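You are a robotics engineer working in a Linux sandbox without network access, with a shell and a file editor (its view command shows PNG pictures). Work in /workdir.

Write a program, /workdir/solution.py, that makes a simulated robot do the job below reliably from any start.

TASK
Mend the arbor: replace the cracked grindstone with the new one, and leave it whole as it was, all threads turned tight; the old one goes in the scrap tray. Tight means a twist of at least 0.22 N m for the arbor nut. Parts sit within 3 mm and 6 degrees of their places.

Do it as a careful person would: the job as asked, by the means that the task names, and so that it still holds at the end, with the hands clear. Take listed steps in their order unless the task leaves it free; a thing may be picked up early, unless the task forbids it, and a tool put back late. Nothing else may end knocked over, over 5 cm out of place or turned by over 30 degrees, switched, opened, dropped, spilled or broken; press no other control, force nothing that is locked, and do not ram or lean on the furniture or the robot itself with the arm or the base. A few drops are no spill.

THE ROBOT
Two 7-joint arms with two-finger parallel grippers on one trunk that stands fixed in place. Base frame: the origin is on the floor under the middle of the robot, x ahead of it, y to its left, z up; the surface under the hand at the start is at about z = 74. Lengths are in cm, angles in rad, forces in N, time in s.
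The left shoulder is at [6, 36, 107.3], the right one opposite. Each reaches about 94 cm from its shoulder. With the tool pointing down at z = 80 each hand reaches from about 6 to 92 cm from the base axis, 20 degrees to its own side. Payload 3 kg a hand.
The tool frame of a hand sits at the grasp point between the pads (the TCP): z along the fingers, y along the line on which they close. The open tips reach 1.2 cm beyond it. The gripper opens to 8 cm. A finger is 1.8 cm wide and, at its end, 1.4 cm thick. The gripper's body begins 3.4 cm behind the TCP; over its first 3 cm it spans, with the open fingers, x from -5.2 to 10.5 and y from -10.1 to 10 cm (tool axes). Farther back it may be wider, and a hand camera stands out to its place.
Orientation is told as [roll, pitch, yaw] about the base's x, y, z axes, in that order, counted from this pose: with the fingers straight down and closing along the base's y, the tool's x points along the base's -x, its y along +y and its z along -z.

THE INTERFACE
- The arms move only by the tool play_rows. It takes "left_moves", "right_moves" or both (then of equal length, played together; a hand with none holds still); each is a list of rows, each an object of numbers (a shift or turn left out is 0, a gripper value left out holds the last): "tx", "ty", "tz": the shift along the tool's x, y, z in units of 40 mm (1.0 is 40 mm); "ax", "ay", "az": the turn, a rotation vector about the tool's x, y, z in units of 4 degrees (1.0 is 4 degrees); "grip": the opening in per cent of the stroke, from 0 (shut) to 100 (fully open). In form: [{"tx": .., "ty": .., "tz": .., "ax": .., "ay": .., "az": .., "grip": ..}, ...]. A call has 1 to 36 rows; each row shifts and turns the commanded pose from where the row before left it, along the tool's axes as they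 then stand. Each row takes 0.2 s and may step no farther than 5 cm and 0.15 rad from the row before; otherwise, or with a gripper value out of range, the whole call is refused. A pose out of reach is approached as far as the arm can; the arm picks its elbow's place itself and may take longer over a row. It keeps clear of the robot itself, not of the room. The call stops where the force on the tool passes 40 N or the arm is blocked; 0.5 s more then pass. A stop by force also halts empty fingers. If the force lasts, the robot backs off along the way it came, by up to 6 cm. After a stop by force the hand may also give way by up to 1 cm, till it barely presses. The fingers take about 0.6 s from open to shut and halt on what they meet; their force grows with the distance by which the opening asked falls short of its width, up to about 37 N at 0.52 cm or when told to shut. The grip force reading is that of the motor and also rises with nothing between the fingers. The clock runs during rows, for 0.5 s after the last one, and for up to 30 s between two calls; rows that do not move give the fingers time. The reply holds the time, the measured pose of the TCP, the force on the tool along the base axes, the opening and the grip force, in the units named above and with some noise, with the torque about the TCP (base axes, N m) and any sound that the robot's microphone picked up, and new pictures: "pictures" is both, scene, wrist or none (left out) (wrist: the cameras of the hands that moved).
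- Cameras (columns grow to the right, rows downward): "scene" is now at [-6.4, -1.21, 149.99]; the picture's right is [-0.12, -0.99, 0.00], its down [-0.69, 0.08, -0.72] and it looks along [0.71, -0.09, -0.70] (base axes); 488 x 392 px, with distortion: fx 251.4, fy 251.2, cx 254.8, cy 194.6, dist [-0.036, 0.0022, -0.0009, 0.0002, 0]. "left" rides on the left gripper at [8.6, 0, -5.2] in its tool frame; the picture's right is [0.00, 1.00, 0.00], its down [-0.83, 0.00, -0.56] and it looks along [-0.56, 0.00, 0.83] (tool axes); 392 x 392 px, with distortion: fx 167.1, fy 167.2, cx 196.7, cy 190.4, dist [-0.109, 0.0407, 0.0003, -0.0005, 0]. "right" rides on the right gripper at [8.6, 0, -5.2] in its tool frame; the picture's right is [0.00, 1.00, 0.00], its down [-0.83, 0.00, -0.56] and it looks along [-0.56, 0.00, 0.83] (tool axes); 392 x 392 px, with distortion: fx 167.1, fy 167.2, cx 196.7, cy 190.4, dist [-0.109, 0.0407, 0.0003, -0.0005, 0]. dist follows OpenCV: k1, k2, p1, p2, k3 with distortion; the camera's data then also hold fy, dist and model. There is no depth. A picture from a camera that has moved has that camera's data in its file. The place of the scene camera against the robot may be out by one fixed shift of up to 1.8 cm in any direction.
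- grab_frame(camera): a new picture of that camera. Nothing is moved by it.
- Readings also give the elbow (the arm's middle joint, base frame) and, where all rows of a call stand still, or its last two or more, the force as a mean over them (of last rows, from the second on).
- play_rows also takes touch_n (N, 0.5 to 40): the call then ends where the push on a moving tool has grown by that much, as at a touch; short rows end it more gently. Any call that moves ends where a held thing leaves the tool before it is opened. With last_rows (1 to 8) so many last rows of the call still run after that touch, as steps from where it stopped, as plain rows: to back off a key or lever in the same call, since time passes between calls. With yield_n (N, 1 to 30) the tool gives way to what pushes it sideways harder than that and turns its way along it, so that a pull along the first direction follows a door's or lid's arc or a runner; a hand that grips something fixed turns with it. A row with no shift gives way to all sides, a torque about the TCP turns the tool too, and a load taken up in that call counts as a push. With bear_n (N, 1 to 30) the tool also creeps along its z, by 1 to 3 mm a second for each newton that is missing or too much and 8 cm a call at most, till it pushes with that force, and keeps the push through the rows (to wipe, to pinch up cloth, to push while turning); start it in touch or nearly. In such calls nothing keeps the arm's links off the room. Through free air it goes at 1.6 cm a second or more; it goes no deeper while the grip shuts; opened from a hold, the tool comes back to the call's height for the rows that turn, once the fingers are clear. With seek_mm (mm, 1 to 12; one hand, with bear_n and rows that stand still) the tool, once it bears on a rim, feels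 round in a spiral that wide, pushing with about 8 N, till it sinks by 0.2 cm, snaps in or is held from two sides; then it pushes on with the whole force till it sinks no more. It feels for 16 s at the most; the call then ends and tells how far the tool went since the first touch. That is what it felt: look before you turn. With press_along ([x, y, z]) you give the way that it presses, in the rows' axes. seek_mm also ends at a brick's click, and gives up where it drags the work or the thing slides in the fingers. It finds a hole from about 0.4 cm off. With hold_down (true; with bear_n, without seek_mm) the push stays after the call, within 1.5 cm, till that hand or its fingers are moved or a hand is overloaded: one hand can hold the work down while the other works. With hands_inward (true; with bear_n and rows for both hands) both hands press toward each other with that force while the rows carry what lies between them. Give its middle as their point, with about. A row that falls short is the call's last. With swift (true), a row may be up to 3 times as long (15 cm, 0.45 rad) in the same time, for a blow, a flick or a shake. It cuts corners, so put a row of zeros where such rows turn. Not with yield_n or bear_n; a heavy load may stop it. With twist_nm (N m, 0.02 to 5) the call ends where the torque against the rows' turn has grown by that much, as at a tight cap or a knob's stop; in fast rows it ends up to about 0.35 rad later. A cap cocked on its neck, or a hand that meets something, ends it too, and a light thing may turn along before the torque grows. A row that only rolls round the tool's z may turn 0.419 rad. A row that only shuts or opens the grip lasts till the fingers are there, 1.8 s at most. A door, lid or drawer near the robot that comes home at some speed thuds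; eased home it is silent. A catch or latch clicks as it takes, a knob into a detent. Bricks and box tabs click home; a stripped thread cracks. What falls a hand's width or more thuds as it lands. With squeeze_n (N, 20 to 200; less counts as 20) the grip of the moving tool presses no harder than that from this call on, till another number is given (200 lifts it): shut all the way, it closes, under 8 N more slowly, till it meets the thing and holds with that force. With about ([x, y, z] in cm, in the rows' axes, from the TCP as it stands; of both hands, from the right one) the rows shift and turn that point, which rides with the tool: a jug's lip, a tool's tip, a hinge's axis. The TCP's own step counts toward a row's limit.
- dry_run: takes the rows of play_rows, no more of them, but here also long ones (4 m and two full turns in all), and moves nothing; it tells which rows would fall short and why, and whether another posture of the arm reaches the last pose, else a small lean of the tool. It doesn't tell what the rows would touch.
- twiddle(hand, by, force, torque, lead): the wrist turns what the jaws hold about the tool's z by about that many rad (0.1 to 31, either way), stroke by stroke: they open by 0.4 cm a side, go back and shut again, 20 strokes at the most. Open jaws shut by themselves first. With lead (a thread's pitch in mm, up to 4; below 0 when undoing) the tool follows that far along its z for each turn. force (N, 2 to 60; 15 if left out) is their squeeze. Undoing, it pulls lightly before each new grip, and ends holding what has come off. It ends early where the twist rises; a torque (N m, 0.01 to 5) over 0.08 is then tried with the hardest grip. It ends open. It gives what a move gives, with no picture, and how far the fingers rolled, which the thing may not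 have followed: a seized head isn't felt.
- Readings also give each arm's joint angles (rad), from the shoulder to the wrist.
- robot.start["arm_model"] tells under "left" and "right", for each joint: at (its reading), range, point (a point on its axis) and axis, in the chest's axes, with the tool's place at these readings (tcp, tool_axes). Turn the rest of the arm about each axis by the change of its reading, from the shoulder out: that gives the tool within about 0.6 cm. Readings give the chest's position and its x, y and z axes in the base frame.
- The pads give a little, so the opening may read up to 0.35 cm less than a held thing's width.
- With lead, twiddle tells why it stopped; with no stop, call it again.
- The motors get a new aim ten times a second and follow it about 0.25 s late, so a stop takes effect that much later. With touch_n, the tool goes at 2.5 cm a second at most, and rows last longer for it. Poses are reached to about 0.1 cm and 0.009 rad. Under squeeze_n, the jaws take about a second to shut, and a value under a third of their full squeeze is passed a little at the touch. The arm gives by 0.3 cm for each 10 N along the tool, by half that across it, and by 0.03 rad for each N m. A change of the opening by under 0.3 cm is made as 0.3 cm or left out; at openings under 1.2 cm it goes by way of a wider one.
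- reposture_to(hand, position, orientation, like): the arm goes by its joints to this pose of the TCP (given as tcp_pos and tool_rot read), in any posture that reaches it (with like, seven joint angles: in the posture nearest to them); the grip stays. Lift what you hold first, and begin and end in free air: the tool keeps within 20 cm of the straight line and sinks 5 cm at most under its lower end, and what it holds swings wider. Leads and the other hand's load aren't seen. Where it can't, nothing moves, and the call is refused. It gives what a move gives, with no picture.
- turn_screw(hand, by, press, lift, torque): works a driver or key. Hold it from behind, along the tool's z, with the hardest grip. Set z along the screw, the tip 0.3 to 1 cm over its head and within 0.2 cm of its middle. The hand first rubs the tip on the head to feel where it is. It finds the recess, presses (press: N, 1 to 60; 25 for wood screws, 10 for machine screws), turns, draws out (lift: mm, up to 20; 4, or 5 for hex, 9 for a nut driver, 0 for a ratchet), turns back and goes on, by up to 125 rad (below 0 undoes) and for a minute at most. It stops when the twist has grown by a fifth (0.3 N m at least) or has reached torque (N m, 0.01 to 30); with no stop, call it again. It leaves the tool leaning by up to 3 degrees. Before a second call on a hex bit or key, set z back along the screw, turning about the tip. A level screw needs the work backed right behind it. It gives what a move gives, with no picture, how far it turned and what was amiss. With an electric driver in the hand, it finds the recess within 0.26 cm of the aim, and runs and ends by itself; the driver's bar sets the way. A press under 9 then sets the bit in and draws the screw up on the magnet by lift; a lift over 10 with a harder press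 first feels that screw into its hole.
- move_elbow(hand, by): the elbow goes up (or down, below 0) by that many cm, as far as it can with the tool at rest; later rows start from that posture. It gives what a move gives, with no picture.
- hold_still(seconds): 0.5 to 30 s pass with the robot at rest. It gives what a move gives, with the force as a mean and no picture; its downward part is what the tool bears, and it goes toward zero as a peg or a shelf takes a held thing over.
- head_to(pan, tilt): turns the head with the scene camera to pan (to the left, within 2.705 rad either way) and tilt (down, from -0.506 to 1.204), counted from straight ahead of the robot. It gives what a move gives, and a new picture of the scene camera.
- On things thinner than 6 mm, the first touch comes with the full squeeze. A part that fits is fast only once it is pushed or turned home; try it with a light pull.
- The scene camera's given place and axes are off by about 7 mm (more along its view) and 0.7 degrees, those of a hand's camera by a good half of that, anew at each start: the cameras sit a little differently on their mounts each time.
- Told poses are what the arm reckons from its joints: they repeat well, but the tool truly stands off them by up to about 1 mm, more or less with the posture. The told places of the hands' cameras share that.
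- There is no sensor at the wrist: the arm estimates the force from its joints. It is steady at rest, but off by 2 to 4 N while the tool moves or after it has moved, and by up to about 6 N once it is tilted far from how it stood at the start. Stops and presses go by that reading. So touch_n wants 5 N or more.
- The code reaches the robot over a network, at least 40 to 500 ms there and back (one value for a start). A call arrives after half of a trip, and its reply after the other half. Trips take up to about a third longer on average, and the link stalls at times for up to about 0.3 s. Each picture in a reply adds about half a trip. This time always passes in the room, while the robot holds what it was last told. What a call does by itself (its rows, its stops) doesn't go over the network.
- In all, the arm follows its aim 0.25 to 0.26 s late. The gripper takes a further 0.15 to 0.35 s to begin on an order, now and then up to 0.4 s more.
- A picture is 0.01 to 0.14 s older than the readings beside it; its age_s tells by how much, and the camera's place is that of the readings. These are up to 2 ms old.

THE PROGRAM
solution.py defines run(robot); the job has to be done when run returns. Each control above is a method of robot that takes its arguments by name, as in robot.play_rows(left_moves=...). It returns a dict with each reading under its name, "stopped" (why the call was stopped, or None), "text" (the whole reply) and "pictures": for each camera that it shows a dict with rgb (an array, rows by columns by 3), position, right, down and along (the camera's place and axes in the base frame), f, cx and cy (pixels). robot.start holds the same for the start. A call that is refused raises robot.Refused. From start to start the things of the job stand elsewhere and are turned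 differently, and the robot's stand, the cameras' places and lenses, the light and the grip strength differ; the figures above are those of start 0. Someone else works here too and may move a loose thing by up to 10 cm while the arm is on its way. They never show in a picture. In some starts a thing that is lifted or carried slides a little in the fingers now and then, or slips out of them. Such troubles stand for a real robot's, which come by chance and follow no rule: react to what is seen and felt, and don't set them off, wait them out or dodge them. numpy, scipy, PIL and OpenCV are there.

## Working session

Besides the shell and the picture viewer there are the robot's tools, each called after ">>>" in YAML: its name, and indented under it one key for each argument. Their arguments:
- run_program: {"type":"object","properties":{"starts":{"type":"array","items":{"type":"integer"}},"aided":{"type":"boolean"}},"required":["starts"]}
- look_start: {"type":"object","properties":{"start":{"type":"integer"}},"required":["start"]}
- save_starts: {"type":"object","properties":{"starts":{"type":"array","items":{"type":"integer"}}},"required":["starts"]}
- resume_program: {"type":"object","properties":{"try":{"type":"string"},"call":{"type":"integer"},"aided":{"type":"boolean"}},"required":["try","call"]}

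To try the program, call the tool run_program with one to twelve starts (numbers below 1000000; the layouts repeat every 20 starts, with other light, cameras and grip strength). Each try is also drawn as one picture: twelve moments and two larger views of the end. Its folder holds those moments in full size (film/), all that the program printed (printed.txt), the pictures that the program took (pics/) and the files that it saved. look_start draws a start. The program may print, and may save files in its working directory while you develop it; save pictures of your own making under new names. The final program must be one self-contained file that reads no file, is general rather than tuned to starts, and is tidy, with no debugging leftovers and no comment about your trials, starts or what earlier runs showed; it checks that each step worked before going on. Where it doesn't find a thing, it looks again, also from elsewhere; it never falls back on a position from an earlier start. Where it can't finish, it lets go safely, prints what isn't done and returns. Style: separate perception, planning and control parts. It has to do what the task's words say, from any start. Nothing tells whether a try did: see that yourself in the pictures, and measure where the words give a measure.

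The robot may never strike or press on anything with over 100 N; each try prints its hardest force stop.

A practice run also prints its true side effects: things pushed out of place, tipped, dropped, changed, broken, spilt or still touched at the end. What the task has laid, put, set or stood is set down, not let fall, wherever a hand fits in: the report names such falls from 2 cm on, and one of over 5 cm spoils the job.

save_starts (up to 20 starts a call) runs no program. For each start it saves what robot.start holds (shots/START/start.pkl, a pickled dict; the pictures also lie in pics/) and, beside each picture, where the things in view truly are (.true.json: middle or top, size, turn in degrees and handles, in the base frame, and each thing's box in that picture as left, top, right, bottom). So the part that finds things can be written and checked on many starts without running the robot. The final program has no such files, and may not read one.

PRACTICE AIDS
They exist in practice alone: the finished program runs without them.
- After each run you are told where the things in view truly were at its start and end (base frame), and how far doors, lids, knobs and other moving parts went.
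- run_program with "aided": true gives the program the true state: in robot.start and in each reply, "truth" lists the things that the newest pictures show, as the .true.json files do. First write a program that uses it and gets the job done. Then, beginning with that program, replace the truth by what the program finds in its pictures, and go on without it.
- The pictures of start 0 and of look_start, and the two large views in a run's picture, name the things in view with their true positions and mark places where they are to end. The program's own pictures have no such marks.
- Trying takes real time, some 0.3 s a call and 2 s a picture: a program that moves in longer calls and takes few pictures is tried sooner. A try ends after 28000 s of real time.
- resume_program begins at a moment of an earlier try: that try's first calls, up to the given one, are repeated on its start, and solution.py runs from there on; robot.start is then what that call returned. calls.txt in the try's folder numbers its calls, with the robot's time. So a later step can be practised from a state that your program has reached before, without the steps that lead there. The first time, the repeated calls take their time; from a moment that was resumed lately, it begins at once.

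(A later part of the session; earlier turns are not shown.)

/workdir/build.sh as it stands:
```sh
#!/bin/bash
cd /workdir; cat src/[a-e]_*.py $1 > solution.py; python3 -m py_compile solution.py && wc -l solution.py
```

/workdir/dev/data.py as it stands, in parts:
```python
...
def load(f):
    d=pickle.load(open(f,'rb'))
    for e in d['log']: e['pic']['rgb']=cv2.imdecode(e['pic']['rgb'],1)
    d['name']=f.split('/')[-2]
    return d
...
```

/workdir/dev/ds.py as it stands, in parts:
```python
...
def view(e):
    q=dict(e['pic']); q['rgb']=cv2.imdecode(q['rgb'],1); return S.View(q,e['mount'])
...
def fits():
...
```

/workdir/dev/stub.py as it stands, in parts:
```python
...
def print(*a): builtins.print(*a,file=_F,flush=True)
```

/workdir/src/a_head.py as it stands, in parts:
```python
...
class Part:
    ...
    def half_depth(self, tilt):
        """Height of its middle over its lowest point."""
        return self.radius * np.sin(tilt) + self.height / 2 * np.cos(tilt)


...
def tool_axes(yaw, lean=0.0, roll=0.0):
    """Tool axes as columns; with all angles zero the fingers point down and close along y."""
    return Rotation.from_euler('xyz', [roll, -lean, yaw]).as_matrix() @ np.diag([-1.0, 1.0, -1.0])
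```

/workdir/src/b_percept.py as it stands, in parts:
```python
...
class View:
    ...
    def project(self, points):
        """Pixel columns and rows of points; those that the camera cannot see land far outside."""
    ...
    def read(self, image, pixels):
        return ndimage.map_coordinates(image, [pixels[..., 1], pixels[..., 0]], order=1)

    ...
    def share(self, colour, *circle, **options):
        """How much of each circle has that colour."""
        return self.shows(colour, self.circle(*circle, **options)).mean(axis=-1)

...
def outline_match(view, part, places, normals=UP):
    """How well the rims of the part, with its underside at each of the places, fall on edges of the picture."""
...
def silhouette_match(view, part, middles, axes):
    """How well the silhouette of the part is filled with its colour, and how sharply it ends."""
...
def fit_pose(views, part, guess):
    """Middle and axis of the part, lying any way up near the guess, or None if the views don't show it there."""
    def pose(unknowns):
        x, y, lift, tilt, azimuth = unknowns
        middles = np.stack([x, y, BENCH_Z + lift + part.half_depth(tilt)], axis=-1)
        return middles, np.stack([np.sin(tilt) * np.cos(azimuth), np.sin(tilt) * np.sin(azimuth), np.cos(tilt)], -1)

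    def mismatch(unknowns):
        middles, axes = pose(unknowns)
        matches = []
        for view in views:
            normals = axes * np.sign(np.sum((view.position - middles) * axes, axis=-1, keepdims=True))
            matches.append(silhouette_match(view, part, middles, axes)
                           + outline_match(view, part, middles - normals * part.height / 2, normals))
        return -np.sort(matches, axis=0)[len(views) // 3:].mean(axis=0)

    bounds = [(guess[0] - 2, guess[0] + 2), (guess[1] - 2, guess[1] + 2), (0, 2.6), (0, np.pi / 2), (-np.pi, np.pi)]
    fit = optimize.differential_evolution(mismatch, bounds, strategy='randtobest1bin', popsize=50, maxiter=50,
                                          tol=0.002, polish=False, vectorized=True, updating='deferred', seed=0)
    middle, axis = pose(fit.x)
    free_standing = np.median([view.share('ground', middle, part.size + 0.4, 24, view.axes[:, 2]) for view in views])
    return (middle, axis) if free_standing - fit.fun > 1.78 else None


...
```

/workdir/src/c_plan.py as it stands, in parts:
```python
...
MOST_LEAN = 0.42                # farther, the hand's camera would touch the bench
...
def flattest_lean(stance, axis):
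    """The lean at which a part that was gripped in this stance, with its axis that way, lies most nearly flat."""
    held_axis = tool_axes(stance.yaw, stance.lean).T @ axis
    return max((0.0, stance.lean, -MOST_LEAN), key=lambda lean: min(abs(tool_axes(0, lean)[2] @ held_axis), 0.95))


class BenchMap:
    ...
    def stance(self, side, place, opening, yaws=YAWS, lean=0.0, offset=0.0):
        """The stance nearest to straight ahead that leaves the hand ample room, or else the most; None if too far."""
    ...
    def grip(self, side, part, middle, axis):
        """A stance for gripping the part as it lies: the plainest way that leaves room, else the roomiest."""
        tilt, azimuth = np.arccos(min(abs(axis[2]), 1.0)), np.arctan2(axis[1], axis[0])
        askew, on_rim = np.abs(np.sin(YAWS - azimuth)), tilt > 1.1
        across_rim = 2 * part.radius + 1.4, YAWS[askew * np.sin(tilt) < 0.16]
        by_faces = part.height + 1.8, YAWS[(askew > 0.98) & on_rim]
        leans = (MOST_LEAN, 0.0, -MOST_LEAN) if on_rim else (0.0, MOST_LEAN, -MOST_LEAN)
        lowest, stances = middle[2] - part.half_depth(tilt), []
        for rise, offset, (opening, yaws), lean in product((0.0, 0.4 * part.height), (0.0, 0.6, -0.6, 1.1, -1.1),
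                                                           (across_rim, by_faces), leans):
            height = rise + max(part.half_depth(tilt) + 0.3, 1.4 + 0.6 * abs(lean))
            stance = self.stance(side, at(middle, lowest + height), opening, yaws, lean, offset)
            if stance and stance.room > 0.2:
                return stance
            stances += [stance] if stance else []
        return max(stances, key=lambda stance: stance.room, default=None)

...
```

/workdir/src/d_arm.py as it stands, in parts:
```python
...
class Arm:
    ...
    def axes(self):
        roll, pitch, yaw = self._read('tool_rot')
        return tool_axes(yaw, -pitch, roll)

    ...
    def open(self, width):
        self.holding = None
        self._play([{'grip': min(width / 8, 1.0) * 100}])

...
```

```bash
cd /workdir && sed -n 7,165p src/b_percept.py; cat dev/ds3.py; cat dev/e10.py | head -60
```

```text
class View:
    """A picture with its camera's place, and its colours judged against the green of the bench."""

    def __init__(self, picture, mount=None):
        self.picture = picture
        self.remount(np.zeros(6) if mount is None else mount)
        rgb = picture['rgb'].astype(np.float32)
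        self.tones = np.log(cv2.GaussianBlur(rgb, (0, 0), 0.6) + 12)
        log = np.log(cv2.GaussianBlur(rgb, (0, 0), 0.8) + 4)
        green = log[..., 1] - (log[..., 0] + log[..., 2]) / 2
        warm = (log[..., 0] - log[..., 2]) / 2
        likely_bench = (green > 0.07) & (np.abs(warm) < 0.2)
        self.light = log.max(axis=2)
        if likely_bench.mean() > 0.02:
            green += 0.13 - np.median(green[likely_bench])
            warm -= np.median(warm[likely_bench])
            self.light -= np.median(self.light[likely_bench])
        dark = (self.light < -0.6) & (green < 0.065) & (green > -0.3) & (warm > -0.11)
        masks = {'bench': (green > 0.065) & (np.abs(warm) < 0.15),
                 'grey': (np.abs(green) < 0.075) & (np.abs(warm) < 0.2) | dark,
                 'brass': (warm > 0.3) & (green > 0.08),
                 'blue': warm < -0.11,
                 'red': (warm > 0.2) & (green < -0.2)}
        masks.update(ground=masks['bench'] | masks['red'], any=np.ones(green.shape))
        self.colours = {name: mask.astype(np.float32) for name, mask in masks.items()}

    def remount(self, mount):
        """Correct the camera's told place by a shift and a turn in its own axes."""
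        axes = np.array([self.picture[key] for key in ('right', 'down', 'along')], float).T
        self.position = np.array(self.picture['position'], float) + axes @ mount[:3]
        self.axes = axes @ Rotation.from_rotvec(mount[3:]).as_matrix()

    def project(self, points):
        """Pixel columns and rows of points; those that the camera cannot see land far outside."""
        local = (np.asarray(points, float) - self.position) @ self.axes
        depth = np.maximum(local[..., 2], 1e-3)
        x, y = local[..., 0] / depth, local[..., 1] / depth
        k1, k2, p1, p2, k3 = self.picture['dist']
        r2 = np.minimum(x * x + y * y, 4.0)
        gain = 1 + r2 * (k1 + r2 * (k2 + r2 * k3))
        column = self.picture['f'] * (x * gain + 2 * p1 * x * y + p2 * (r2 + 2 * x * x)) + self.picture['cx']
        row = self.picture['fy'] * (y * gain + p1 * (r2 + 2 * y * y) + 2 * p2 * x * y) + self.picture['cy']
        return np.where((r2 < 4.0)[..., None], np.stack([column, row], axis=-1), -1e4)

    def read(self, image, pixels):
        return ndimage.map_coordinates(image, [pixels[..., 1], pixels[..., 0]], order=1)

    def shows(self, colour, points):
        """1 where the points have that colour in the picture, else 0."""
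        return self.read(self.colours[colour], self.project(points))

    def clear_of_hand(self, points):
        """Whether a hand's camera has the points over the tips of its fingers in the picture."""
        return self.project(points)[..., 1] < self.picture['cy'] + 0.22 * self.picture['fy']

    def circle(self, centres, radius, count=24, normals=UP, far_rise=0.0):
        """Circles round the centres, begun towards the camera; their far halves may be raised along the normals."""
        centres, normals = np.asarray(centres, float)[..., None, :], normals[..., None, :]
        angles = (np.arange(count)[:, None] + 0.5) * 2 * np.pi / count
        across = np.cross(normals, self.position - centres)
        across /= np.linalg.norm(across, axis=-1, keepdims=True) + 1e-9
        spokes = np.cos(angles) * np.cross(across, normals) + np.sin(angles) * across
        return centres + radius * spokes + far_rise * (np.cos(angles) < 0) * normals

    def share(self, colour, *circle, **options):
        """How much of each circle has that colour."""
        return self.shows(colour, self.circle(*circle, **options)).mean(axis=-1)

    def edges(self, *circle):
        """How strong an edge the picture shows at each point of the circles, from 0 to 1."""
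        pixels = self.project(self.circle(*circle))
        along = np.roll(pixels, 1, axis=-2) - np.roll(pixels, -1, axis=-2)
        along /= np.linalg.norm(along, axis=-1, keepdims=True) + 1e-9
        across = along[..., ::-1] * (1, -1)
        step = np.maximum(self.step(pixels, across) - self.step(pixels, along), 0)
        return step / (step + 0.3)

    def step(self, pixels, way):
        """How much the colour changes at the pixels along that way."""
        return np.linalg.norm([self.read(tone, pixels + way) - self.read(tone, pixels - way)
                               for tone in np.moveaxis(self.tones, -1, 0)], axis=0)


def grid(middle, half_widths, spacing):
    """Points round the middle, as far as the three half widths."""
    ticks = [np.arange(-round(half / spacing), round(half / spacing) + 1) * spacing for half in half_widths]
    return np.asarray(middle, float) + np.stack(np.meshgrid(*ticks, indexing='ij'), axis=-1)


def outline_match(view, part, places, normals=UP):
    """How well the rims of the part, with its underside at each of the places, fall on edges of the picture."""
    bevel = 0.035
    top = places + normals * (part.height - bevel)
    foot = view.edges(places + normals * bevel, part.radius - bevel, 40, normals)
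    rims = [view.edges(top, part.radius - bevel, 40, normals), foot[..., :9], foot[..., -9:],
            view.edges(top, BORE_RADIUS, 20, normals)]
    if part.label:
        rims.append(view.edges(top + normals * bevel, part.label, 40, normals))
    return np.concatenate(rims, axis=-1).mean(axis=-1)


def silhouette_match(view, part, middles, axes):
    """How well the silhouette of the part is filled with its colour, and how sharply it ends."""
    angles = np.arange(24) * np.pi / 12
    ways = np.stack([np.cos(angles), np.sin(angles)], axis=-1)
    centres = view.project(middles)[..., None, :]
    rims = np.concatenate([view.circle(middles + end * part.height * axes, part.radius - 0.04, 20, axes)
                           for end in (-0.5, 0.5)], axis=-2)
    extents = ((view.project(rims) - centres) @ ways.T).max(axis=-2, keepdims=True)
    border = centres + ways * (extents / np.maximum(ways @ ways.T, 1e-3)).min(axis=-1, keepdims=True)
    inside, outside = (view.read(view.colours[part.colour], border + pixels * ways) for pixels in (-2.0, 3.0))
    step = view.step(border, ways)
    return np.mean(inside * (1 - 0.5 * outside) * (0.5 + step / (step + 1.0)), axis=-1)


def colour_match(view, part, places):
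    """How well the face of the part has its colours at each of the places, with bare ground round it."""
    surround = view.project(view.circle(places, part.radius + 0.6, 12, far_rise=part.height))
    ground_light = np.median(view.read(view.light, surround), axis=-1, keepdims=True)
    match = np.minimum(view.read(view.colours['ground'], surround).mean(axis=-1) / 0.7, 1.0)
    for radius, colour, darkest, lightest in part.face:
        ring = view.project(view.circle(places + (0, 0, part.height), radius, 10))
        light = view.read(view.light, ring) - ground_light
        match = match * (view.read(view.colours[colour], ring) * (darkest < light) * (light < lightest)).mean(axis=-1)
    sight = view.position - places
    return match * (sight[..., 2] > 0.5 * np.linalg.norm(sight, axis=-1))


def fit_outline(view, part, guess, half_widths):
    """The place near the guess where the part's outline fits best, and how well."""
    place, spacing, half_widths = guess, 0.08, np.array(half_widths, float)
    for _ in range(3):
        places = grid(place, half_widths, spacing).reshape(-1, 3)
        match = outline_match(view, part, places)
        place = places[np.argmax(match)]
        half_widths, spacing = np.minimum(half_widths, spacing), spacing / 3
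    return place, float(match.max())


def peaks(scores, places, least, count):
    """The places of the highest local peaks of a map of scores."""
    smooth = ndimage.uniform_filter(scores, 3) + scores
    tops = (smooth == ndimage.maximum_filter(smooth, 9)) & (scores >= least)
    return places[tops][np.argsort(-smooth[tops])[:count]]


def find_part(views, part, near, radius):
    """The middle of the underside of the part, if a view shows it lying flat round that place, else None."""
    places = grid(near, (radius, radius, 0), 0.25)[:, :, 0]
    best, best_score = None, 0.0
    for view in views:
        for guess in peaks(colour_match(view, part, places), places, 0.3, 6):
            place, outline = fit_outline(view, part, guess, (0.55, 0.55, 0))
            colour = colour_match(view, part, place)
            if outline > part.least_outline and colour > 0.4 and outline * colour > best_score:
                best, best_score = place, outline * colour
    return best


from ds import *
import importlib
def searches():
    out=[]; F=fits()
    for d in sorted(glob.glob('/workdir/runs/03[26]_*')+glob.glob('/workdir/runs/042_*')):
        L=pickle.load(open(d+'/log.pkl','rb')); lines=open(d+'/notes.txt').read().split('\n')
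        s0=[int(l.split()[0]) for l in lines if '> survey' in l][0]
        s1=[int(l.split()[0]) for l in lines if '> carry' in l or '##' in l][0]
        first=[e for e in L['log'] if s0<e['call']<=s1 and e['tag']=='look_from']
        marks=[(int(l.split()[0]),l) for l in lines if '> search_for' in l or '> retrieve' in l or '!! Trouble' in l or 'END' in l]
        for (a,l),(b,l2) in zip(marks,marks[1:]):
            if 'search_for right' not in l: continue
            part=P[l.split('right ')[1].strip()]
            es=[e for e in L['log'] if a<e['call']<=b and e['tag']=='look_from']
            true=np.array(nums(l2.split(part.name)[1])[:2]) if '> retrieve' in l2 else None
            out.append(dict(run=d[-11:],call=a,part=part,first=first,es=es,true=true,axis=L['axis']))
    # start 114
    def ent(n):
        d=json.load(open(f'/workdir/runs/049_start114/pics/{n}_right.json')); d['rgb']=cv2.imencode('.png',cv2.imread(f'/workdir/runs/049_start114/pics/{n}_right.png')[...,::-1])[1]; return dict(pic=d,mount=None)
    cal=[view(ent(n)) for n in ('015','017','020','023','025','028','030')]
    mount,place=S.calibrate(cal,S.NUT,S.at((56,-16.5),S.NUT.seat))
    g=lambda ns:[dict(ent(n),mount=mount) for n in ns]
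    out.append(dict(run='049_114',call=179,part=S.SLEEVE,first=g(('035','037','040')),es=g(('179','182','184')),true=None,axis=place[:2]))
    out.append(dict(run='049_114',call=216,part=S.SLEEVE,first=g(('035','037','040')),es=g(('216','220')),true=None,axis=place[:2]))
    return out
if __name__=='__main__':
    maps={}; seen=set()
    for s in searches():
        key=(s['run'],s['part'].name,None if s['true'] is None else tuple((s['true']/3).round()))
        if key in seen and s['run']!='049_114' or len(s['es'])<2: continue
        seen.add(key)
        if s['run'] not in maps:
            fv=[view(e) for e in s['first']]; st=S.find_part(fv,S.NEW_STONE,S.at(s['axis'],74),45); tr=S.find_tray(fv,s['axis'],55)
            maps[s['run']]=fv,S.BenchMap(s['axis'],fv,tr,{S.NEW_STONE:st},set())
        fv,M=maps[s['run']]; vs=[view(e) for e in s['es']]
        b=S.find_newcomers(vs,fv,s['part'],M.cells,M.known)
        rank=[i for i,x in enumerate(b) if s['true'] is not None and S.distance(x,s['true'])<2.6]
        print(s['run'],s['call'],s['part'].name[-6:],len(vs),'true',None if s['true'] is None else (s['true']-s['axis']).round().tolist(),'rank',rank[:1],'n',len(b),[tuple(int(round(y)) for y in x[:2]-s['axis']) for x in b] if not rank or rank[0]>0 else '')
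def run(robot):
    A=Arm(robot,'right'); L=Arm(robot,'left')
    L.go([55,30,110],quiet=True); L.go([55,22,108],ori(-np.pi/2,0.97))
    A.go([55,-12,98],ori(0),quiet=True); L.snap(); pickle.dump(A.last,open('a0.pkl','wb'))
    A.go([55,-12,98],ori(np.pi/2),quiet=True); L.snap(); pickle.dump(A.last,open('a1.pkl','wb'))
    for tw in (0.05,0.1,0.15,0.2,0.25):
        A.go(A.cp,ori(0.3),quiet=True);A.go(A.cp,ori(0.6),quiet=True); A.go(A.cp,ori(-0.3),astep=0.05,twist_nm=tw,quiet=True); print(tw,A.last['stopped'])
    L.go([50,35,110],ori(0),quiet=True)
    # probe the back of the hand against the old stone (r 2.8, z 80.9..83.4) and the nut
    c=np.array([71.5,-11.0,0])
    for z,y in ((78.0,0),(76.0,0),(78.0,-6)):
        A.go([58,-11+y,92],ori(0),quiet=True,grip=30); A.go([60,-11+y,z+4],quiet=True); A.go([61,-11+y,z],quiet=True)
        A.go([66.5,-11+y,z],step=0.15,touch_n=7); A.go([60,-11+y,z],quiet=True); A.go([60,-11+y,92],quiet=True)
```

```bash
cd /workdir && cat dev/ds.py; cat dev/ds2.py | head -40
```

```text
import sys,re,pickle,glob,json; sys.path.insert(0,'/workdir')
import numpy as np, cv2
import solution as S
P={p.name:p for p in (S.NUT,S.SLEEVE,S.FLANGE,S.OLD_STONE,S.NEW_STONE)}
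def view(e):
    q=dict(e['pic']); q['rgb']=cv2.imdecode(q['rgb'],1); return S.View(q,e['mount'])
def nums(s): return [float(x) for x in re.findall(r'-?\d+\.?\d*',s)]
def fits():
    out=[]
    for d in sorted(glob.glob('/workdir/runs/03[236]_*')+glob.glob('/workdir/runs/042_*')):
        try: L=pickle.load(open(d+'/log.pkl','rb'))
        except Exception: continue
        lines=open(d+'/notes.txt').read().split('\n')
        for i,l in enumerate(lines):
            m=re.match(r'(\d+) +fit_pose ([a-z ]+) \[([^\]]*)\] -> (.*)',l)
            if not m: continue
            n=int(m[1]); es=[]
            for e in reversed([e for e in L['log'] if e['call']<=n]):
                if e['tag'] not in('look','look_at') or len(es)==5 or (es and es[-1]['call']-e['call']>9): break
                es.append(e)
            sc=[nums(x)[1] for x in lines[max(i-1,0):i] if ' de ' in x]
            res=None if m[4]=='None' else np.array(nums(m[4])).reshape(2,3)
            after=[x for x in lines[i+1:i+14] if 'close_on' in x][:1]
            out.append(dict(run=d[-11:],call=n,part=P[m[2]],guess=np.array(nums(m[3])),es=es[::-1],score=sc and sc[0],res=res,after=after and after[0][-16:],axis=L['axis']))
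    return out
if __name__=='__main__':
    F=fits(); print(len(F))
    for i,f in enumerate(F): print(i,f['run'],f['call'],f['part'].name[-8:],len(f['es']),f['score'],(f['guess'][:2]-f['axis']).round(0),f['res'] is not None,f['after'] if f['res'] is not None else '')
from ds import *
F=fits()
tiles=[]
def ground(v,part,mid):
    size=np.hypot(part.radius,part.height/2)
    return float(v.share('ground',mid,size+0.4,24,v.axes[:,2]))
for i,f in enumerate(F):
    if f['res'] is None: continue
    vs=[view(e) for e in f['es']]; g=[ground(v,f['part'],f['res'][0]) for v in vs]
    f['g']=np.median(g)
    if f['g']<0.62 or f['score']<1.15:
        v=vs[0]; c=v.project(f['res'][0]).astype(int); im=np.pad(v.picture['rgb'],((60,60),(60,60),(0,0)))
        c=np.clip(c,0,391); t=cv2.resize(im[c[1]:c[1]+120,c[0]:c[0]+120],(168,168)).copy()
        cv2.drawMarker(t,(84,84),(255,0,255),cv2.MARKER_CROSS,6)
        cv2.putText(t,'%d %s s%.2f g%.2f'%(i,f['part'].name[-5:],f['score'],f['g']),(2,12),0,0.4,(255,255,0)); tiles.append(t)
print(len(tiles), sorted(round(f['g'],2) for f in F if 'g' in f))
while len(tiles)%8: tiles.append(np.zeros_like(tiles[0]))
cv2.imwrite('/workdir/view/fits.png',np.vstack([np.hstack(tiles[i:i+8]) for i in range(0,len(tiles),8)])[...,::-1])
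```

```bash
cd /workdir && ./build.sh && sed -i "s#glob.glob('/workdir/runs/042_\*')):#glob.glob('/workdir/runs/042_*')+glob.glob('/workdir/runs/05[47]_*')):#" dev/ds.py && cat > dev/f57.py <<'EOF'
from ds import *
F=fits()
pickle.dump(F,open('/tmp/F.pkl','wb'))
print(len(F))
rows=[]
for run,call in (('057_start31',730),('057_start45',681),('057_start67',390),('057_start22',636)):
    f=[f for f in F if f['run']==run and f['call']==call][0]
    vs=[view(e) for e in f['es']]; tiles=[]
    for v in vs:
        c=v.project(f['guess']).astype(int); im=np.pad(v.picture['rgb'],((50,50),(50,50),(0,0)))
        c=np.clip(c,0,391); tiles.append(cv2.resize(im[c[1]:c[1]+100,c[0]:c[0]+100],(220,220)))
    while len(tiles)<5: tiles.append(np.zeros_like(tiles[0]))
    rows.append(np.hstack(tiles))
cv2.imwrite('/workdir/view/fits.png',np.vstack(rows)[...,::-1])
EOF
cd dev && python3 f57.py
```

```text
1187 solution.py
249
```

View /workdir/view/fits.png

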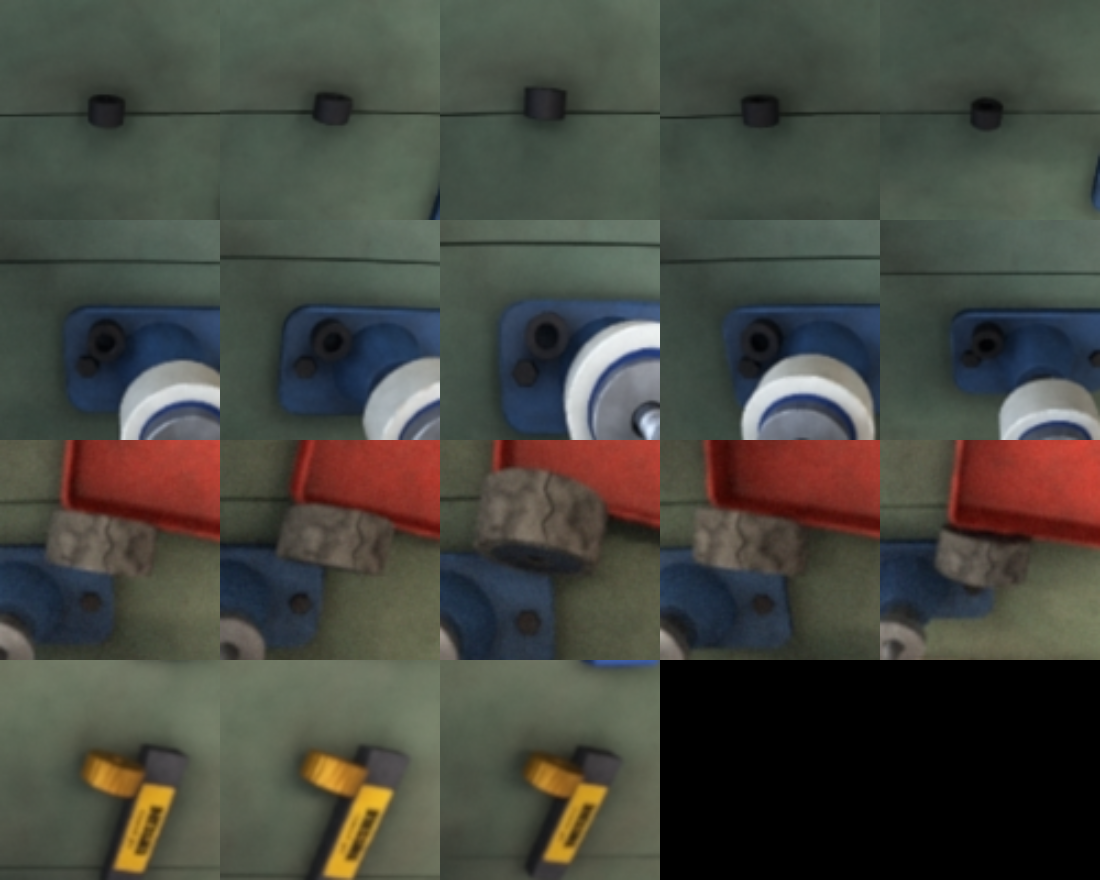

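```bash
cd /workdir/dev && cat > f57b.py <<'EOF'
from ds import *
from scipy import optimize
from multiprocessing import Pool
F=pickle.load(open('/tmp/F.pkl','rb'))
def work(f):
    part,guess=f['part'],f['guess']; views=[view(e) for e in f['es']]
    if len(views)<2: return None
    def pose(u):
        x,y,lift,tilt,az=u
        return np.stack([x,y,74+lift+part.half_depth(tilt)],-1),np.stack([np.sin(tilt)*np.cos(az),np.sin(tilt)*np.sin(az),np.cos(tilt)],-1)
    def mis(u):
        m,a=pose(u); M=[]
        for v in views:
            n=a*np.sign(np.sum((v.position-m)*a,axis=-1,keepdims=True))
            M.append(S.silhouette_match(v,part,m,a)+S.outline_match(v,part,m-n*part.height/2,n))
        return -np.sort(M,axis=0)[len(views)//3:].mean(axis=0)
    out=[]
    for t in ((0,np.pi/2),(0,0.8),(0.8,np.pi/2)):
        b=[(guess[0]-2,guess[0]+2),(guess[1]-2,guess[1]+2),(0,2.6),t,(-np.pi,np.pi)]
        r=optimize.differential_evolution(mis,b,strategy='randtobest1bin',popsize=50,maxiter=50,tol=0.002,polish=False,vectorized=True,updating='deferred',seed=0)
        m,a=pose(r.x)
        g=np.median([v.share('ground',m,part.size+0.4,24,v.axes[:,2]) for v in views])
        gb=np.median([min(1,v.share('ground',m,part.size+0.4,24,v.axes[:,2])+v.share('blue',m,part.size+0.4,24,v.axes[:,2])) for v in views])
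        out.append((-r.fun,g,gb,r.x))
    return out
with Pool(2) as p: R=p.map(work,F,chunksize=4)
pickle.dump(R,open('/tmp/R.pkl','wb'))
EOF
time OMP_NUM_THREADS=1 OPENBLAS_NUM_THREADS=1 python3 f57b.py
```

```text
Still running in the background as job /tmp/bash_jobs.1000/41c51e7c823d (pid 10029).
```

```bash
cd /workdir/dev && cat > f57c.py <<'EOF'
from ds import *
F=pickle.load(open('/tmp/F.pkl','rb')); R=pickle.load(open('/tmp/R.pkl','rb'))
print('gain from split search (accepted ones):')
tiles=[]
n=0
for i,(f,r) in enumerate(zip(F,R)):
    if r is None: continue
    a=r[0]; b=max(r[1:],key=lambda x:x[0])
    if a[0]+a[1]>1.78: n+=1
    if b[0]+b[1]>1.78 and abs(b[0]-a[0])>0.03: print(i,f['run'],f['call'],f['part'].name[-6:],'%.2f t%.2f -> %.2f t%.2f'%(a[0],a[3][3],b[0],b[3][3]))
print(n,'accepted of',len(F))
c=[]
for i,(f,r) in enumerate(zip(F,R)):
    if r is None: continue
    b=max(r[1:],key=lambda x:x[0])
    if b[0]+b[2]>1.5 and b[0]+b[1]<1.9: c.append((b[0]+b[2],i,b))
for s,i,b in sorted(c,reverse=True,key=lambda x:x[0]):
    f=F[i]; v=view(f['es'][0]); m=np.array([b[3][0],b[3][1],74+b[3][2]+f['part'].half_depth(b[3][3])])
    cc=np.clip(v.project(m).astype(int),0,391); im=np.pad(v.picture['rgb'],((45,45),(45,45),(0,0)))
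    t=cv2.resize(im[cc[1]:cc[1]+90,cc[0]:cc[0]+90],(150,150)).copy()
    cv2.drawMarker(t,(75,75),(255,0,255),cv2.MARKER_CROSS,5)
    cv2.putText(t,'%d %s %.2f'%(i,f['part'].name[-5:],s),(2,12),0,0.42,(255,255,0)); cv2.putText(t,'s%.2f g%.2f'%(b[0],b[1]),(2,145),0,0.42,(255,255,0)); tiles.append(t)
print(len(tiles))
while len(tiles)%8: tiles.append(np.zeros_like(tiles[0]))
cv2.imwrite('/workdir/view/fits.png',np.vstack([np.hstack(tiles[i:i+8]) for i in range(0,len(tiles),8)])[...,::-1])
EOF
python3 f57c.py
```

```text
gain from split search (accepted ones):
60 032_start36 232 sleeve 1.29 t1.53 -> 1.18 t0.40
70 036_start21 371 dstone 1.51 t1.56 -> 1.54 t1.57
71 036_start21 412 dstone 1.65 t1.52 -> 1.62 t1.51
165 054_start28 228 sleeve 1.08 t0.24 -> 1.11 t1.37
192 057_start31 233 sleeve 1.17 t0.29 -> 1.25 t1.53
200 057_start31 800 sleeve 1.36 t0.27 -> 1.52 t1.53
201 057_start31 834 sleeve 1.35 t0.28 -> 1.52 t1.54
203 057_start45 254 sleeve 1.31 t0.40 -> 1.40 t1.55
205 057_start45 332 sleeve 1.31 t0.26 -> 1.50 t1.51
137 accepted of 249
30
```

View /workdir/view/fits.png

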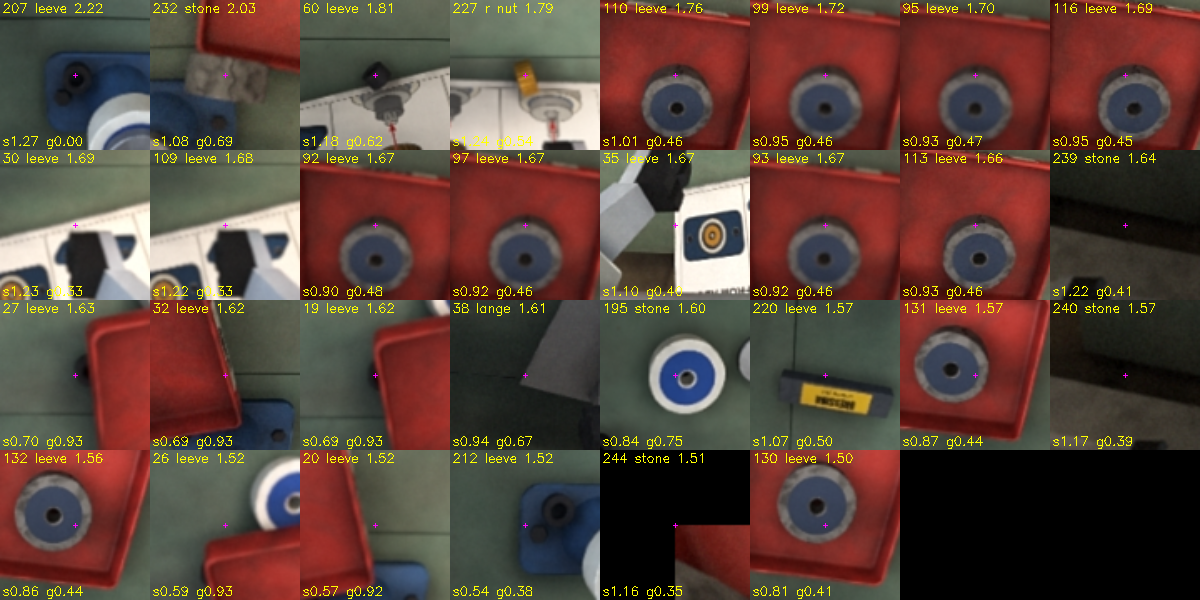

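```bash
cd /workdir && python3 - <<'EOF'
def sub(p,a,b):
    s=open(p).read(); assert s.count(a)==1,(p,a,s.count(a)); open(p,'w').write(s.replace(a,b))
B='src/b_percept.py'
sub(B,'''    bounds = [(guess[0] - 2, guess[0] + 2), (guess[1] - 2, guess[1] + 2), (0, 2.6), (0, np.pi / 2), (-np.pi, np.pi)]
    fit = optimize.differential_evolution(mismatch, bounds, strategy='randtobest1bin', popsize=50, maxiter=50,
                                          tol=0.002, polish=False, vectorized=True, updating='deferred', seed=0)
    middle, axis = pose(fit.x)
    free_standing = np.median([view.share('ground', middle, part.size + 0.4, 24, view.axes[:, 2]) for view in views])
    return (middle, axis) if free_standing - fit.fun > 1.78 else None
''','''    best, best_score = None, 1.78
    for tilts in ((0, np.pi / 2), (1.2, np.pi / 2)):
        bounds = [(guess[0] - 2, guess[0] + 2), (guess[1] - 2, guess[1] + 2), (0, 2.6), tilts, (-np.pi, np.pi)]
        fit = optimize.differential_evolution(mismatch, bounds, strategy='randtobest1bin', popsize=50, maxiter=50,
                                              tol=0.002, polish=False, vectorized=True, updating='deferred', seed=0)
        middle, axis = pose(fit.x)
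        free_standing = np.median([view.share('support', middle, part.size + 0.4, 24, view.axes[:, 2])
                                   for view in views])
        if free_standing - fit.fun > best_score:
            best, best_score = (middle, axis), free_standing - fit.fun
    return best
''')
sub(B,'''        masks.update(ground=masks['bench'] | masks['red'], any=np.ones(green.shape))
''','''        ground = masks['bench'] | masks['red']
        masks.update(ground=ground, support=ground | masks['blue'], any=np.ones(green.shape))
''')
P='src/c_plan.py'
sub(P,'''    return max((0.0, stance.lean, -MOST_LEAN), key=lambda lean: min(abs(tool_axes(0, lean)[2] @ held_axis), 0.95))
''','''    return max((0.0, stance.lean, -MOST_LEAN, MOST_LEAN),
               key=lambda lean: min(round(abs(tool_axes(0, lean)[2] @ held_axis), 1), 0.9))
''')
sub(P,"leans = (MOST_LEAN, 0.0, -MOST_LEAN) if on_rim","leans = (MOST_LEAN, -MOST_LEAN, 0.0) if on_rim")
EOF
./build.sh; cd dev; cat > f57d.py <<'EOF'
from ds import *
F=pickle.load(open('/tmp/F.pkl','rb'))
for i,f in enumerate(F):
    if i in (60,165,192,200,203,205,207,232,227,110,99,30) or (f['run']=='057_start31' and f['call'] in(730,766)) or (f['run']=='057_start22' and f['call']==636):
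        r=S.fit_pose([view(e) for e in f['es']],f['part'],f['guess'])
        print(i,f['run'],f['call'],f['part'].name[-6:],None if r is None else (r[0].round(1).tolist(),round(float(np.degrees(np.arccos(r[1][2]))))))
EOF
python3 f57d.py
```

```text
1194 solution.py
30 032_start28 391 sleeve None
60 032_start36 232 sleeve ([81.5, -10.1, 75.1], 87)
99 036_start28 749 sleeve None
110 036_start28 932 sleeve None
165 054_start28 228 sleeve ([68.5, -7.4, 75.2], 79)
189 057_start22 636 or nut ([75.6, 21.3, 75.8], 82)
192 057_start31 233 sleeve ([54.7, 7.5, 75.1], 88)
198 057_start31 730 sleeve ([40.1, -25.8, 75.1], 88)
199 057_start31 766 sleeve ([40.4, -25.5, 75.2], 89)
200 057_start31 800 sleeve ([40.5, -25.5, 75.1], 87)
203 057_start45 254 sleeve ([28.0, -5.6, 75.1], 89)
205 057_start45 332 sleeve ([32.9, -3.1, 75.2], 87)
207 057_start45 681 sleeve ([44.6, -14.4, 75.9], 4)
227 057_start59 651 or nut ([79.8, 9.1, 75.7], 90)
232 057_start67 390 dstone ([62.0, -10.5, 77.2], 74)
```

```bash
cd /workdir && python3 - <<'EOF'
p='src/c_plan.py'; s=open(p).read()
a='''    return max((0.0, stance.lean, -MOST_LEAN, MOST_LEAN),
               key=lambda lean: min(round(abs(tool_axes(0, lean)[2] @ held_axis), 1), 0.9))
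'''
b='''    leans = 0.0, stance.lean, -MOST_LEAN, MOST_LEAN
    return max(leans, key=lambda lean: round(abs(tool_axes(0, lean)[2] @ held_axis), 1))
'''
assert a in s; open(p,'w').write(s.replace(a,b))
EOF
./build.sh "dev/trace.py dev/inject.py"
```

```text
1318 solution.py
```

>>> run_program:
  starts: [22,31,45,67]
  aided: true

```text
start 22: the program ran to its end; ended at 1701 s after 911 calls; force stops 0; side effects: arbor nut was dropped, not set down; arbor flange1 was dropped, not set down; picture: runs/058_start22/film.png
truly, at the start (base frame, cm): new grindstone middle [60.7, -36.8, 75.2], turned -76.0 degrees; steel flange middle [71.5, -16.0, 83.8], turned -90.0 degrees; spacer sleeve middle [71.5, -16.0, 85.0], turned -90.0 degrees; arbor nut middle [71.5, -16.0, 86.4], turned -90.0 degrees; cracked grindstone middle [71.5, -16.0, 82.1], turned -90.0 degrees; arbor tray top [60.0, -3.7, 74.4], turned -68.0 degrees
truly, at the end (base frame, cm): new grindstone middle [71.6, -16.0, 82.1], turned -175.0 degrees; steel flange middle [71.6, -16.0, 83.8], turned -33.0 degrees; arbor nut middle [71.5, -16.0, 86.4], turned -118.0 degrees; cracked grindstone middle [58.8, -1.3, 75.6], turned -174.0 degrees; arbor tray top [58.6, -1.3, 74.4], turned -56.0 degrees; brown mailer front wall middle [55.2, 57.0, 74.1], turned to -0.0 degrees (shut 90.0, open 0.0); brown mailer right front ear middle [55.3, 44.9, 74.1], turned to -0.0 degrees (shut 90.0, open 0.0); brown mailer left front ear middle [55.3, 69.2, 74.1], turned to -0.0 degrees (shut 90.0, open 0.0); brown mailer middle [64.7, 57.0, 74.1], turned -90.0 degrees; brown mailer right outer wall middle [64.7, 43.5, 74.1], turned to -0.0 degrees (shut 90.0, open 0.0)
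truly, parts that move: brown mailer right front ear turns from 90 (shut) to 0 (open) degrees: -0 at the start, -0 to -0 on the way, -0 at the end; brown mailer front wall turns from 90 (shut) to 0 (open) degrees: -0 at the start, -0 to -0 on the way, -0 at the end; brown mailer left front ear turns from 90 (shut) to 0 (open) degrees: -0 at the start, -0 to -0 on the way, -0 at the end; brown mailer right outer wall turns from 90 (shut) to 0 (open) degrees: -0 at the start, -0 to -0 on the way, -0 at the end; brown mailer right inner wall turns from 90 (shut) to 0 (open) degrees: 0 at the start, 0 to 0 on the way, 0 at the end; brown mailer right wall top turns from 90 (shut) to 0 (open) degrees: 0 at the start, 0 to 0 on the way, 0 at the end
The arbor nut slipped from the fingers and is fetched again.
The spacer sleeve slipped from the fingers and is fetched again.
The steel flange slipped from the fingers and is fetched again.
The cracked grindstone slipped from the fingers and is fetched again.
The new grindstone slipped from the fingers and is fetched again.
The steel flange slipped from the fingers and is fetched again.
The spacer sleeve slipped from the fingers and is fetched again.
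The arbor nut slipped from the fingers and is fetched again.
The arbor is mended.

start 31: the program ran to its end; ended at 470 s after 241 calls; force stops 0; side effects: none; picture: runs/058_start31/film.png
truly, at the start (base frame, cm): new grindstone middle [44.1, -32.2, 75.2], turned 71.0 degrees; steel flange middle [46.5, -11.0, 83.8], turned -90.0 degrees; spacer sleeve middle [46.5, -11.0, 85.0], turned -90.0 degrees; arbor nut middle [46.5, -11.0, 86.4], turned -90.0 degrees; cracked grindstone middle [46.5, -11.0, 82.1], turned -90.0 degrees; arbor tray top [41.7, 10.4, 74.4], turned -60.0 degrees; leaflet middle [64.5, -8.2, 87.3], turned -93.0 degrees; scrap tray middle [41.7, 10.4, 75.5], turned -60.0 degrees; dressing stick middle [54.5, 28.5, 74.8], turned -4.0 degrees; polish bar middle [39.0, 28.5, 74.8], turned 3.0 degrees
truly, at the end (base frame, cm): steel flange middle [46.5, -11.0, 80.5], turned -90.0 degrees; new grindstone middle [44.1, -32.2, 75.2], turned 71.0 degrees; steel flange middle [46.5, -11.0, 83.9], turned -90.0 degrees; spacer sleeve middle [38.2, -24.5, 75.1], turned -1.0 degrees; arbor nut middle [34.0, -2.0, 74.7], turned 165.0 degrees; cracked grindstone middle [46.5, -11.0, 82.2], turned -90.0 degrees; arbor tray top [40.8, 12.4, 74.4], turned -66.0 degrees; leaflet middle [64.5, -8.2, 87.3], turned -93.0 degrees; brown mailer right outer wall middle [39.7, 48.5, 74.1], turned to -0.0 degrees (shut 90.0, open 0.0); brown mailer middle [39.7, 62.0, 74.1], turned -90.0 degrees; brown mailer right back ear middle [49.1, 49.9, 74.1], turned to 0.0 degrees (shut 90.0, open 0.0); brown mailer back wall middle [49.3, 62.0, 74.1], turned to -0.0 degrees (shut 90.0, open 0.0); scrap tray middle [40.8, 12.4, 75.5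], turned -66.0 degrees; brown mailer right wall top middle [39.7, 44.5, 74.1], turned to 0.0 degrees (shut 90.0, open 0.0); brown mailer right front ear middle [30.3, 49.9, 74.1], turned to -0.0 degrees (shut 90.0, open 0.0); brown mailer front wall middle [30.2, 62.0, 74.1], turned to -0.0 degrees (shut 90.0, open 0.0)
truly, parts that move: brown mailer right inner wall turns from 90 (shut) to 0 (open) degrees: 0 at the start, 0 to 0 on the way, 0 at the end; brown mailer right wall top turns from 90 (shut) to 0 (open) degrees: 0 at the start, 0 to 0 on the way, 0 at the end; brown mailer right back ear turns from 90 (shut) to 0 (open) degrees: 0 at the start, 0 to 0 on the way, 0 at the end; brown mailer right outer wall turns from 90 (shut) to 0 (open) degrees: -0 at the start, -0 to -0 on the way, -0 at the end; brown mailer right lid wing turns from 90 (shut) to 0 (open) degrees: 0 at the start, 0 to 0 on the way, 0 at the end; brown mailer right front ear turns from 90 (shut) to 0 (open) degrees: -0 at the start, -0 to -0 on the way, -0 at the end; brown mailer back wall turns from 90 (shut) to 0 (open) degrees: -0 at the start, -0 to -0 on the way, -0 at the end; brown mailer front wall turns from 90 (shut) to 0 (open) degrees: -0 at the start, -0 to -0 on the way, -0 at the end
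The arbor nut slipped from the fingers and is fetched again.
The spacer sleeve slipped from the fingers and is fetched again.
Stopped: the right arm met something on its way. Not done: take off the spacer sleeve; take off the steel flange; lay the cracked grindstone in the scrap tray; put on the new grindstone; put on the steel flange; put on the spacer sleeve; put on the arbor nut and turn it tight; see that the cracked grindstone is still in the scrap tray; take the hands away.

start 45: the program ran to its end; ended at 2274 s after 1040 calls; force stops 1, the hardest at 40 N; side effects: arbor nut was dropped, not set down; arbor flange1 was dropped, not set down; picture: runs/058_start45/film.png
truly, at the start (base frame, cm): new grindstone middle [40.1, -40.2, 75.2], turned -126.0 degrees; steel flange middle [46.5, -11.0, 83.8], turned -90.0 degrees; spacer sleeve middle [46.5, -11.0, 85.0], turned -90.0 degrees; arbor nut middle [46.5, -11.0, 86.4], turned -90.0 degrees; cracked grindstone middle [46.5, -11.0, 82.1], turned -90.0 degrees; arbor tray top [42.3, 7.7, 74.4], turned -108.0 degrees; scrap tray middle [42.3, 7.7, 75.5], turned -108.0 degrees; leaflet middle [69.1, -22.0, 87.3], turned -100.0 degrees; dressing stick middle [54.5, 28.5, 74.8], turned -4.0 degrees
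truly, at the end (base frame, cm): steel flange middle [46.6, -11.0, 80.5], turned -89.0 degrees; new grindstone middle [46.6, -11.0, 82.2], turned -54.0 degrees; steel flange middle [46.6, -11.0, 83.9], turned -93.0 degrees; spacer sleeve middle [46.5, -11.0, 85.0], turned 70.0 degrees; arbor nut middle [46.5, 1.2, 76.1], turned -121.0 degrees; cracked grindstone middle [44.6, 8.0, 75.6], turned -101.0 degrees; arbor tray top [44.4, 7.3, 74.4], turned -121.0 degrees; scrap tray middle [44.4, 7.3, 75.5], turned -121.0 degrees; polish bar middle [39.0, 28.5, 74.8], turned 3.0 degrees; dressing stick middle [54.5, 28.5, 74.8], turned -4.0 degrees; brown mailer right outer wall middle [39.7, 48.5, 74.1], turned to -0.0 degrees (shut 90.0, open 0.0); brown mailer middle [39.7, 62.0, 74.1], turned -90.0 degrees; brown mailer right back ear middle [49.1, 49.9, 74.1], turned to 0.0 degrees (shut 90.0, open 0.0); brown mailer back wall middle [49.3, 62.0, 74.1], turned to -0.0 degrees (shut 90.0, open 0.0); brown mailer right wall top middle [39.7, 44.5, 74.1], turned to 0.0 degrees (shut 90.0, open 0.0); brown mailer right front ear middle [30.3, 49.9, 74.1], turned to -0.0 degrees (shut 90.0, open 0.0)
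truly, parts that move: brown mailer right inner wall turns from 90 (shut) to 0 (open) degrees: 0 at the start, 0 to 0 on the way, 0 at the end; brown mailer right wall top turns from 90 (shut) to 0 (open) degrees: 0 at the start, 0 to 0 on the way, 0 at the end; brown mailer right back ear turns from 90 (shut) to 0 (open) degrees: 0 at the start, 0 to 0 on the way, 0 at the end; brown mailer right outer wall turns from 90 (shut) to 0 (open) degrees: -0 at the start, -0 to -0 on the way, -0 at the end; brown mailer right lid wing turns from 90 (shut) to 0 (open) degrees: 0 at the start, 0 to 0 on the way, 0 at the end; brown mailer right front ear turns from 90 (shut) to 0 (open) degrees: -0 at the start, -0 to -0 on the way, -0 at the end; brown mailer back wall turns from 90 (shut) to 0 (open) degrees: -0 at the start, -0 to -0 on the way, -0 at the end; brown mailer front wall turns from 90 (shut) to 0 (open) degrees: -0 at the start, -0 to -0 on the way, -0 at the end
The arbor nut slipped from the fingers and is fetched again.
The spacer sleeve slipped from the fingers and is fetched again.
The steel flange slipped from the fingers and is fetched again.
The cracked grindstone slipped from the fingers and is fetched again.
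The new grindstone slipped from the fingers and is fetched again.
The steel flange slipped from the fingers and is fetched again.
The spacer sleeve slipped from the fingers and is fetched again.
The arbor nut slipped from the fingers and is fetched again.
Stopped: the fingers get no hold of the arbor nut. Not done: put on the arbor nut and turn it tight; see that the cracked grindstone is still in the scrap tray; take the hands away.

start 67: the program ran to its end; ended at 1183 s after 662 calls; force stops 0; side effects: none; picture: runs/058_start67/film.png
truly, at the start (base frame, cm): new grindstone middle [63.1, -39.1, 75.2], turned -15.0 degrees; steel flange middle [66.5, -16.0, 83.8], turned -90.0 degrees; arbor nut middle [66.5, -16.0, 86.4], turned -90.0 degrees; cracked grindstone middle [66.5, -16.0, 82.1], turned -90.0 degrees; arbor tray top [55.8, -5.5, 74.4], turned -100.0 degrees; scrap tray middle [55.8, -5.5, 75.5], turned -100.0 degrees; polish bar middle [59.0, 23.5, 74.8], turned 3.0 degrees
truly, at the end (base frame, cm): 
truly, parts that move: brown mailer right inner wall turns from 90 (shut) to 0 (open) degrees: 0 at the start, 0 to 0 on the way, 0 at the end; brown mailer right front ear turns from 90 (shut) to 0 (open) degrees: -0 at the start, -0 to -0 on the way, -0 at the end; brown mailer right wall top turns from 90 (shut) to 0 (open) degrees: 0 at the start, 0 to 0 on the way, 0 at the end; brown mailer right outer wall turns from 90 (shut) to 0 (open) degrees: -0 at the start, -0 to -0 on the way, -0 at the end; brown mailer front wall turns from 90 (shut) to 0 (open) degrees: -0 at the start, -0 to -0 on the way, -0 at the end; brown mailer left front ear turns from 90 (shut) to 0 (open) degrees: -0 at the start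, -0 to -0 on the way, -0 at the end; brown mailer left outer wall turns from 90 (shut) to 0 (open) degrees: -0 at the start, -0 to -0 on the way, -0 at the end; brown mailer left wall top turns from 90 (shut) to 0 (open) degrees: 0 at the start, 0 to 0 on the way, 0 at the end
The arbor nut slipped from the fingers and is fetched again.
The arbor nut slipped from the fingers and is fetched again.
The arbor nut slipped from the fingers and is fetched again.
The arbor nut slipped from the fingers and is fetched again.
The spacer sleeve slipped from the fingers and is fetched again.
The steel flange slipped from the fingers and is fetched again.
The cracked grindstone slipped from the fingers and is fetched again.
The new grindstone slipped from the fingers and is fetched again.
Stopped: the right arm met something on its way. Not done: put on the new grindstone; put on the steel flange; put on the spacer sleeve; put on the arbor nut and turn it tight; see that the cracked grindstone is still in the scrap tray; take the hands away.
```

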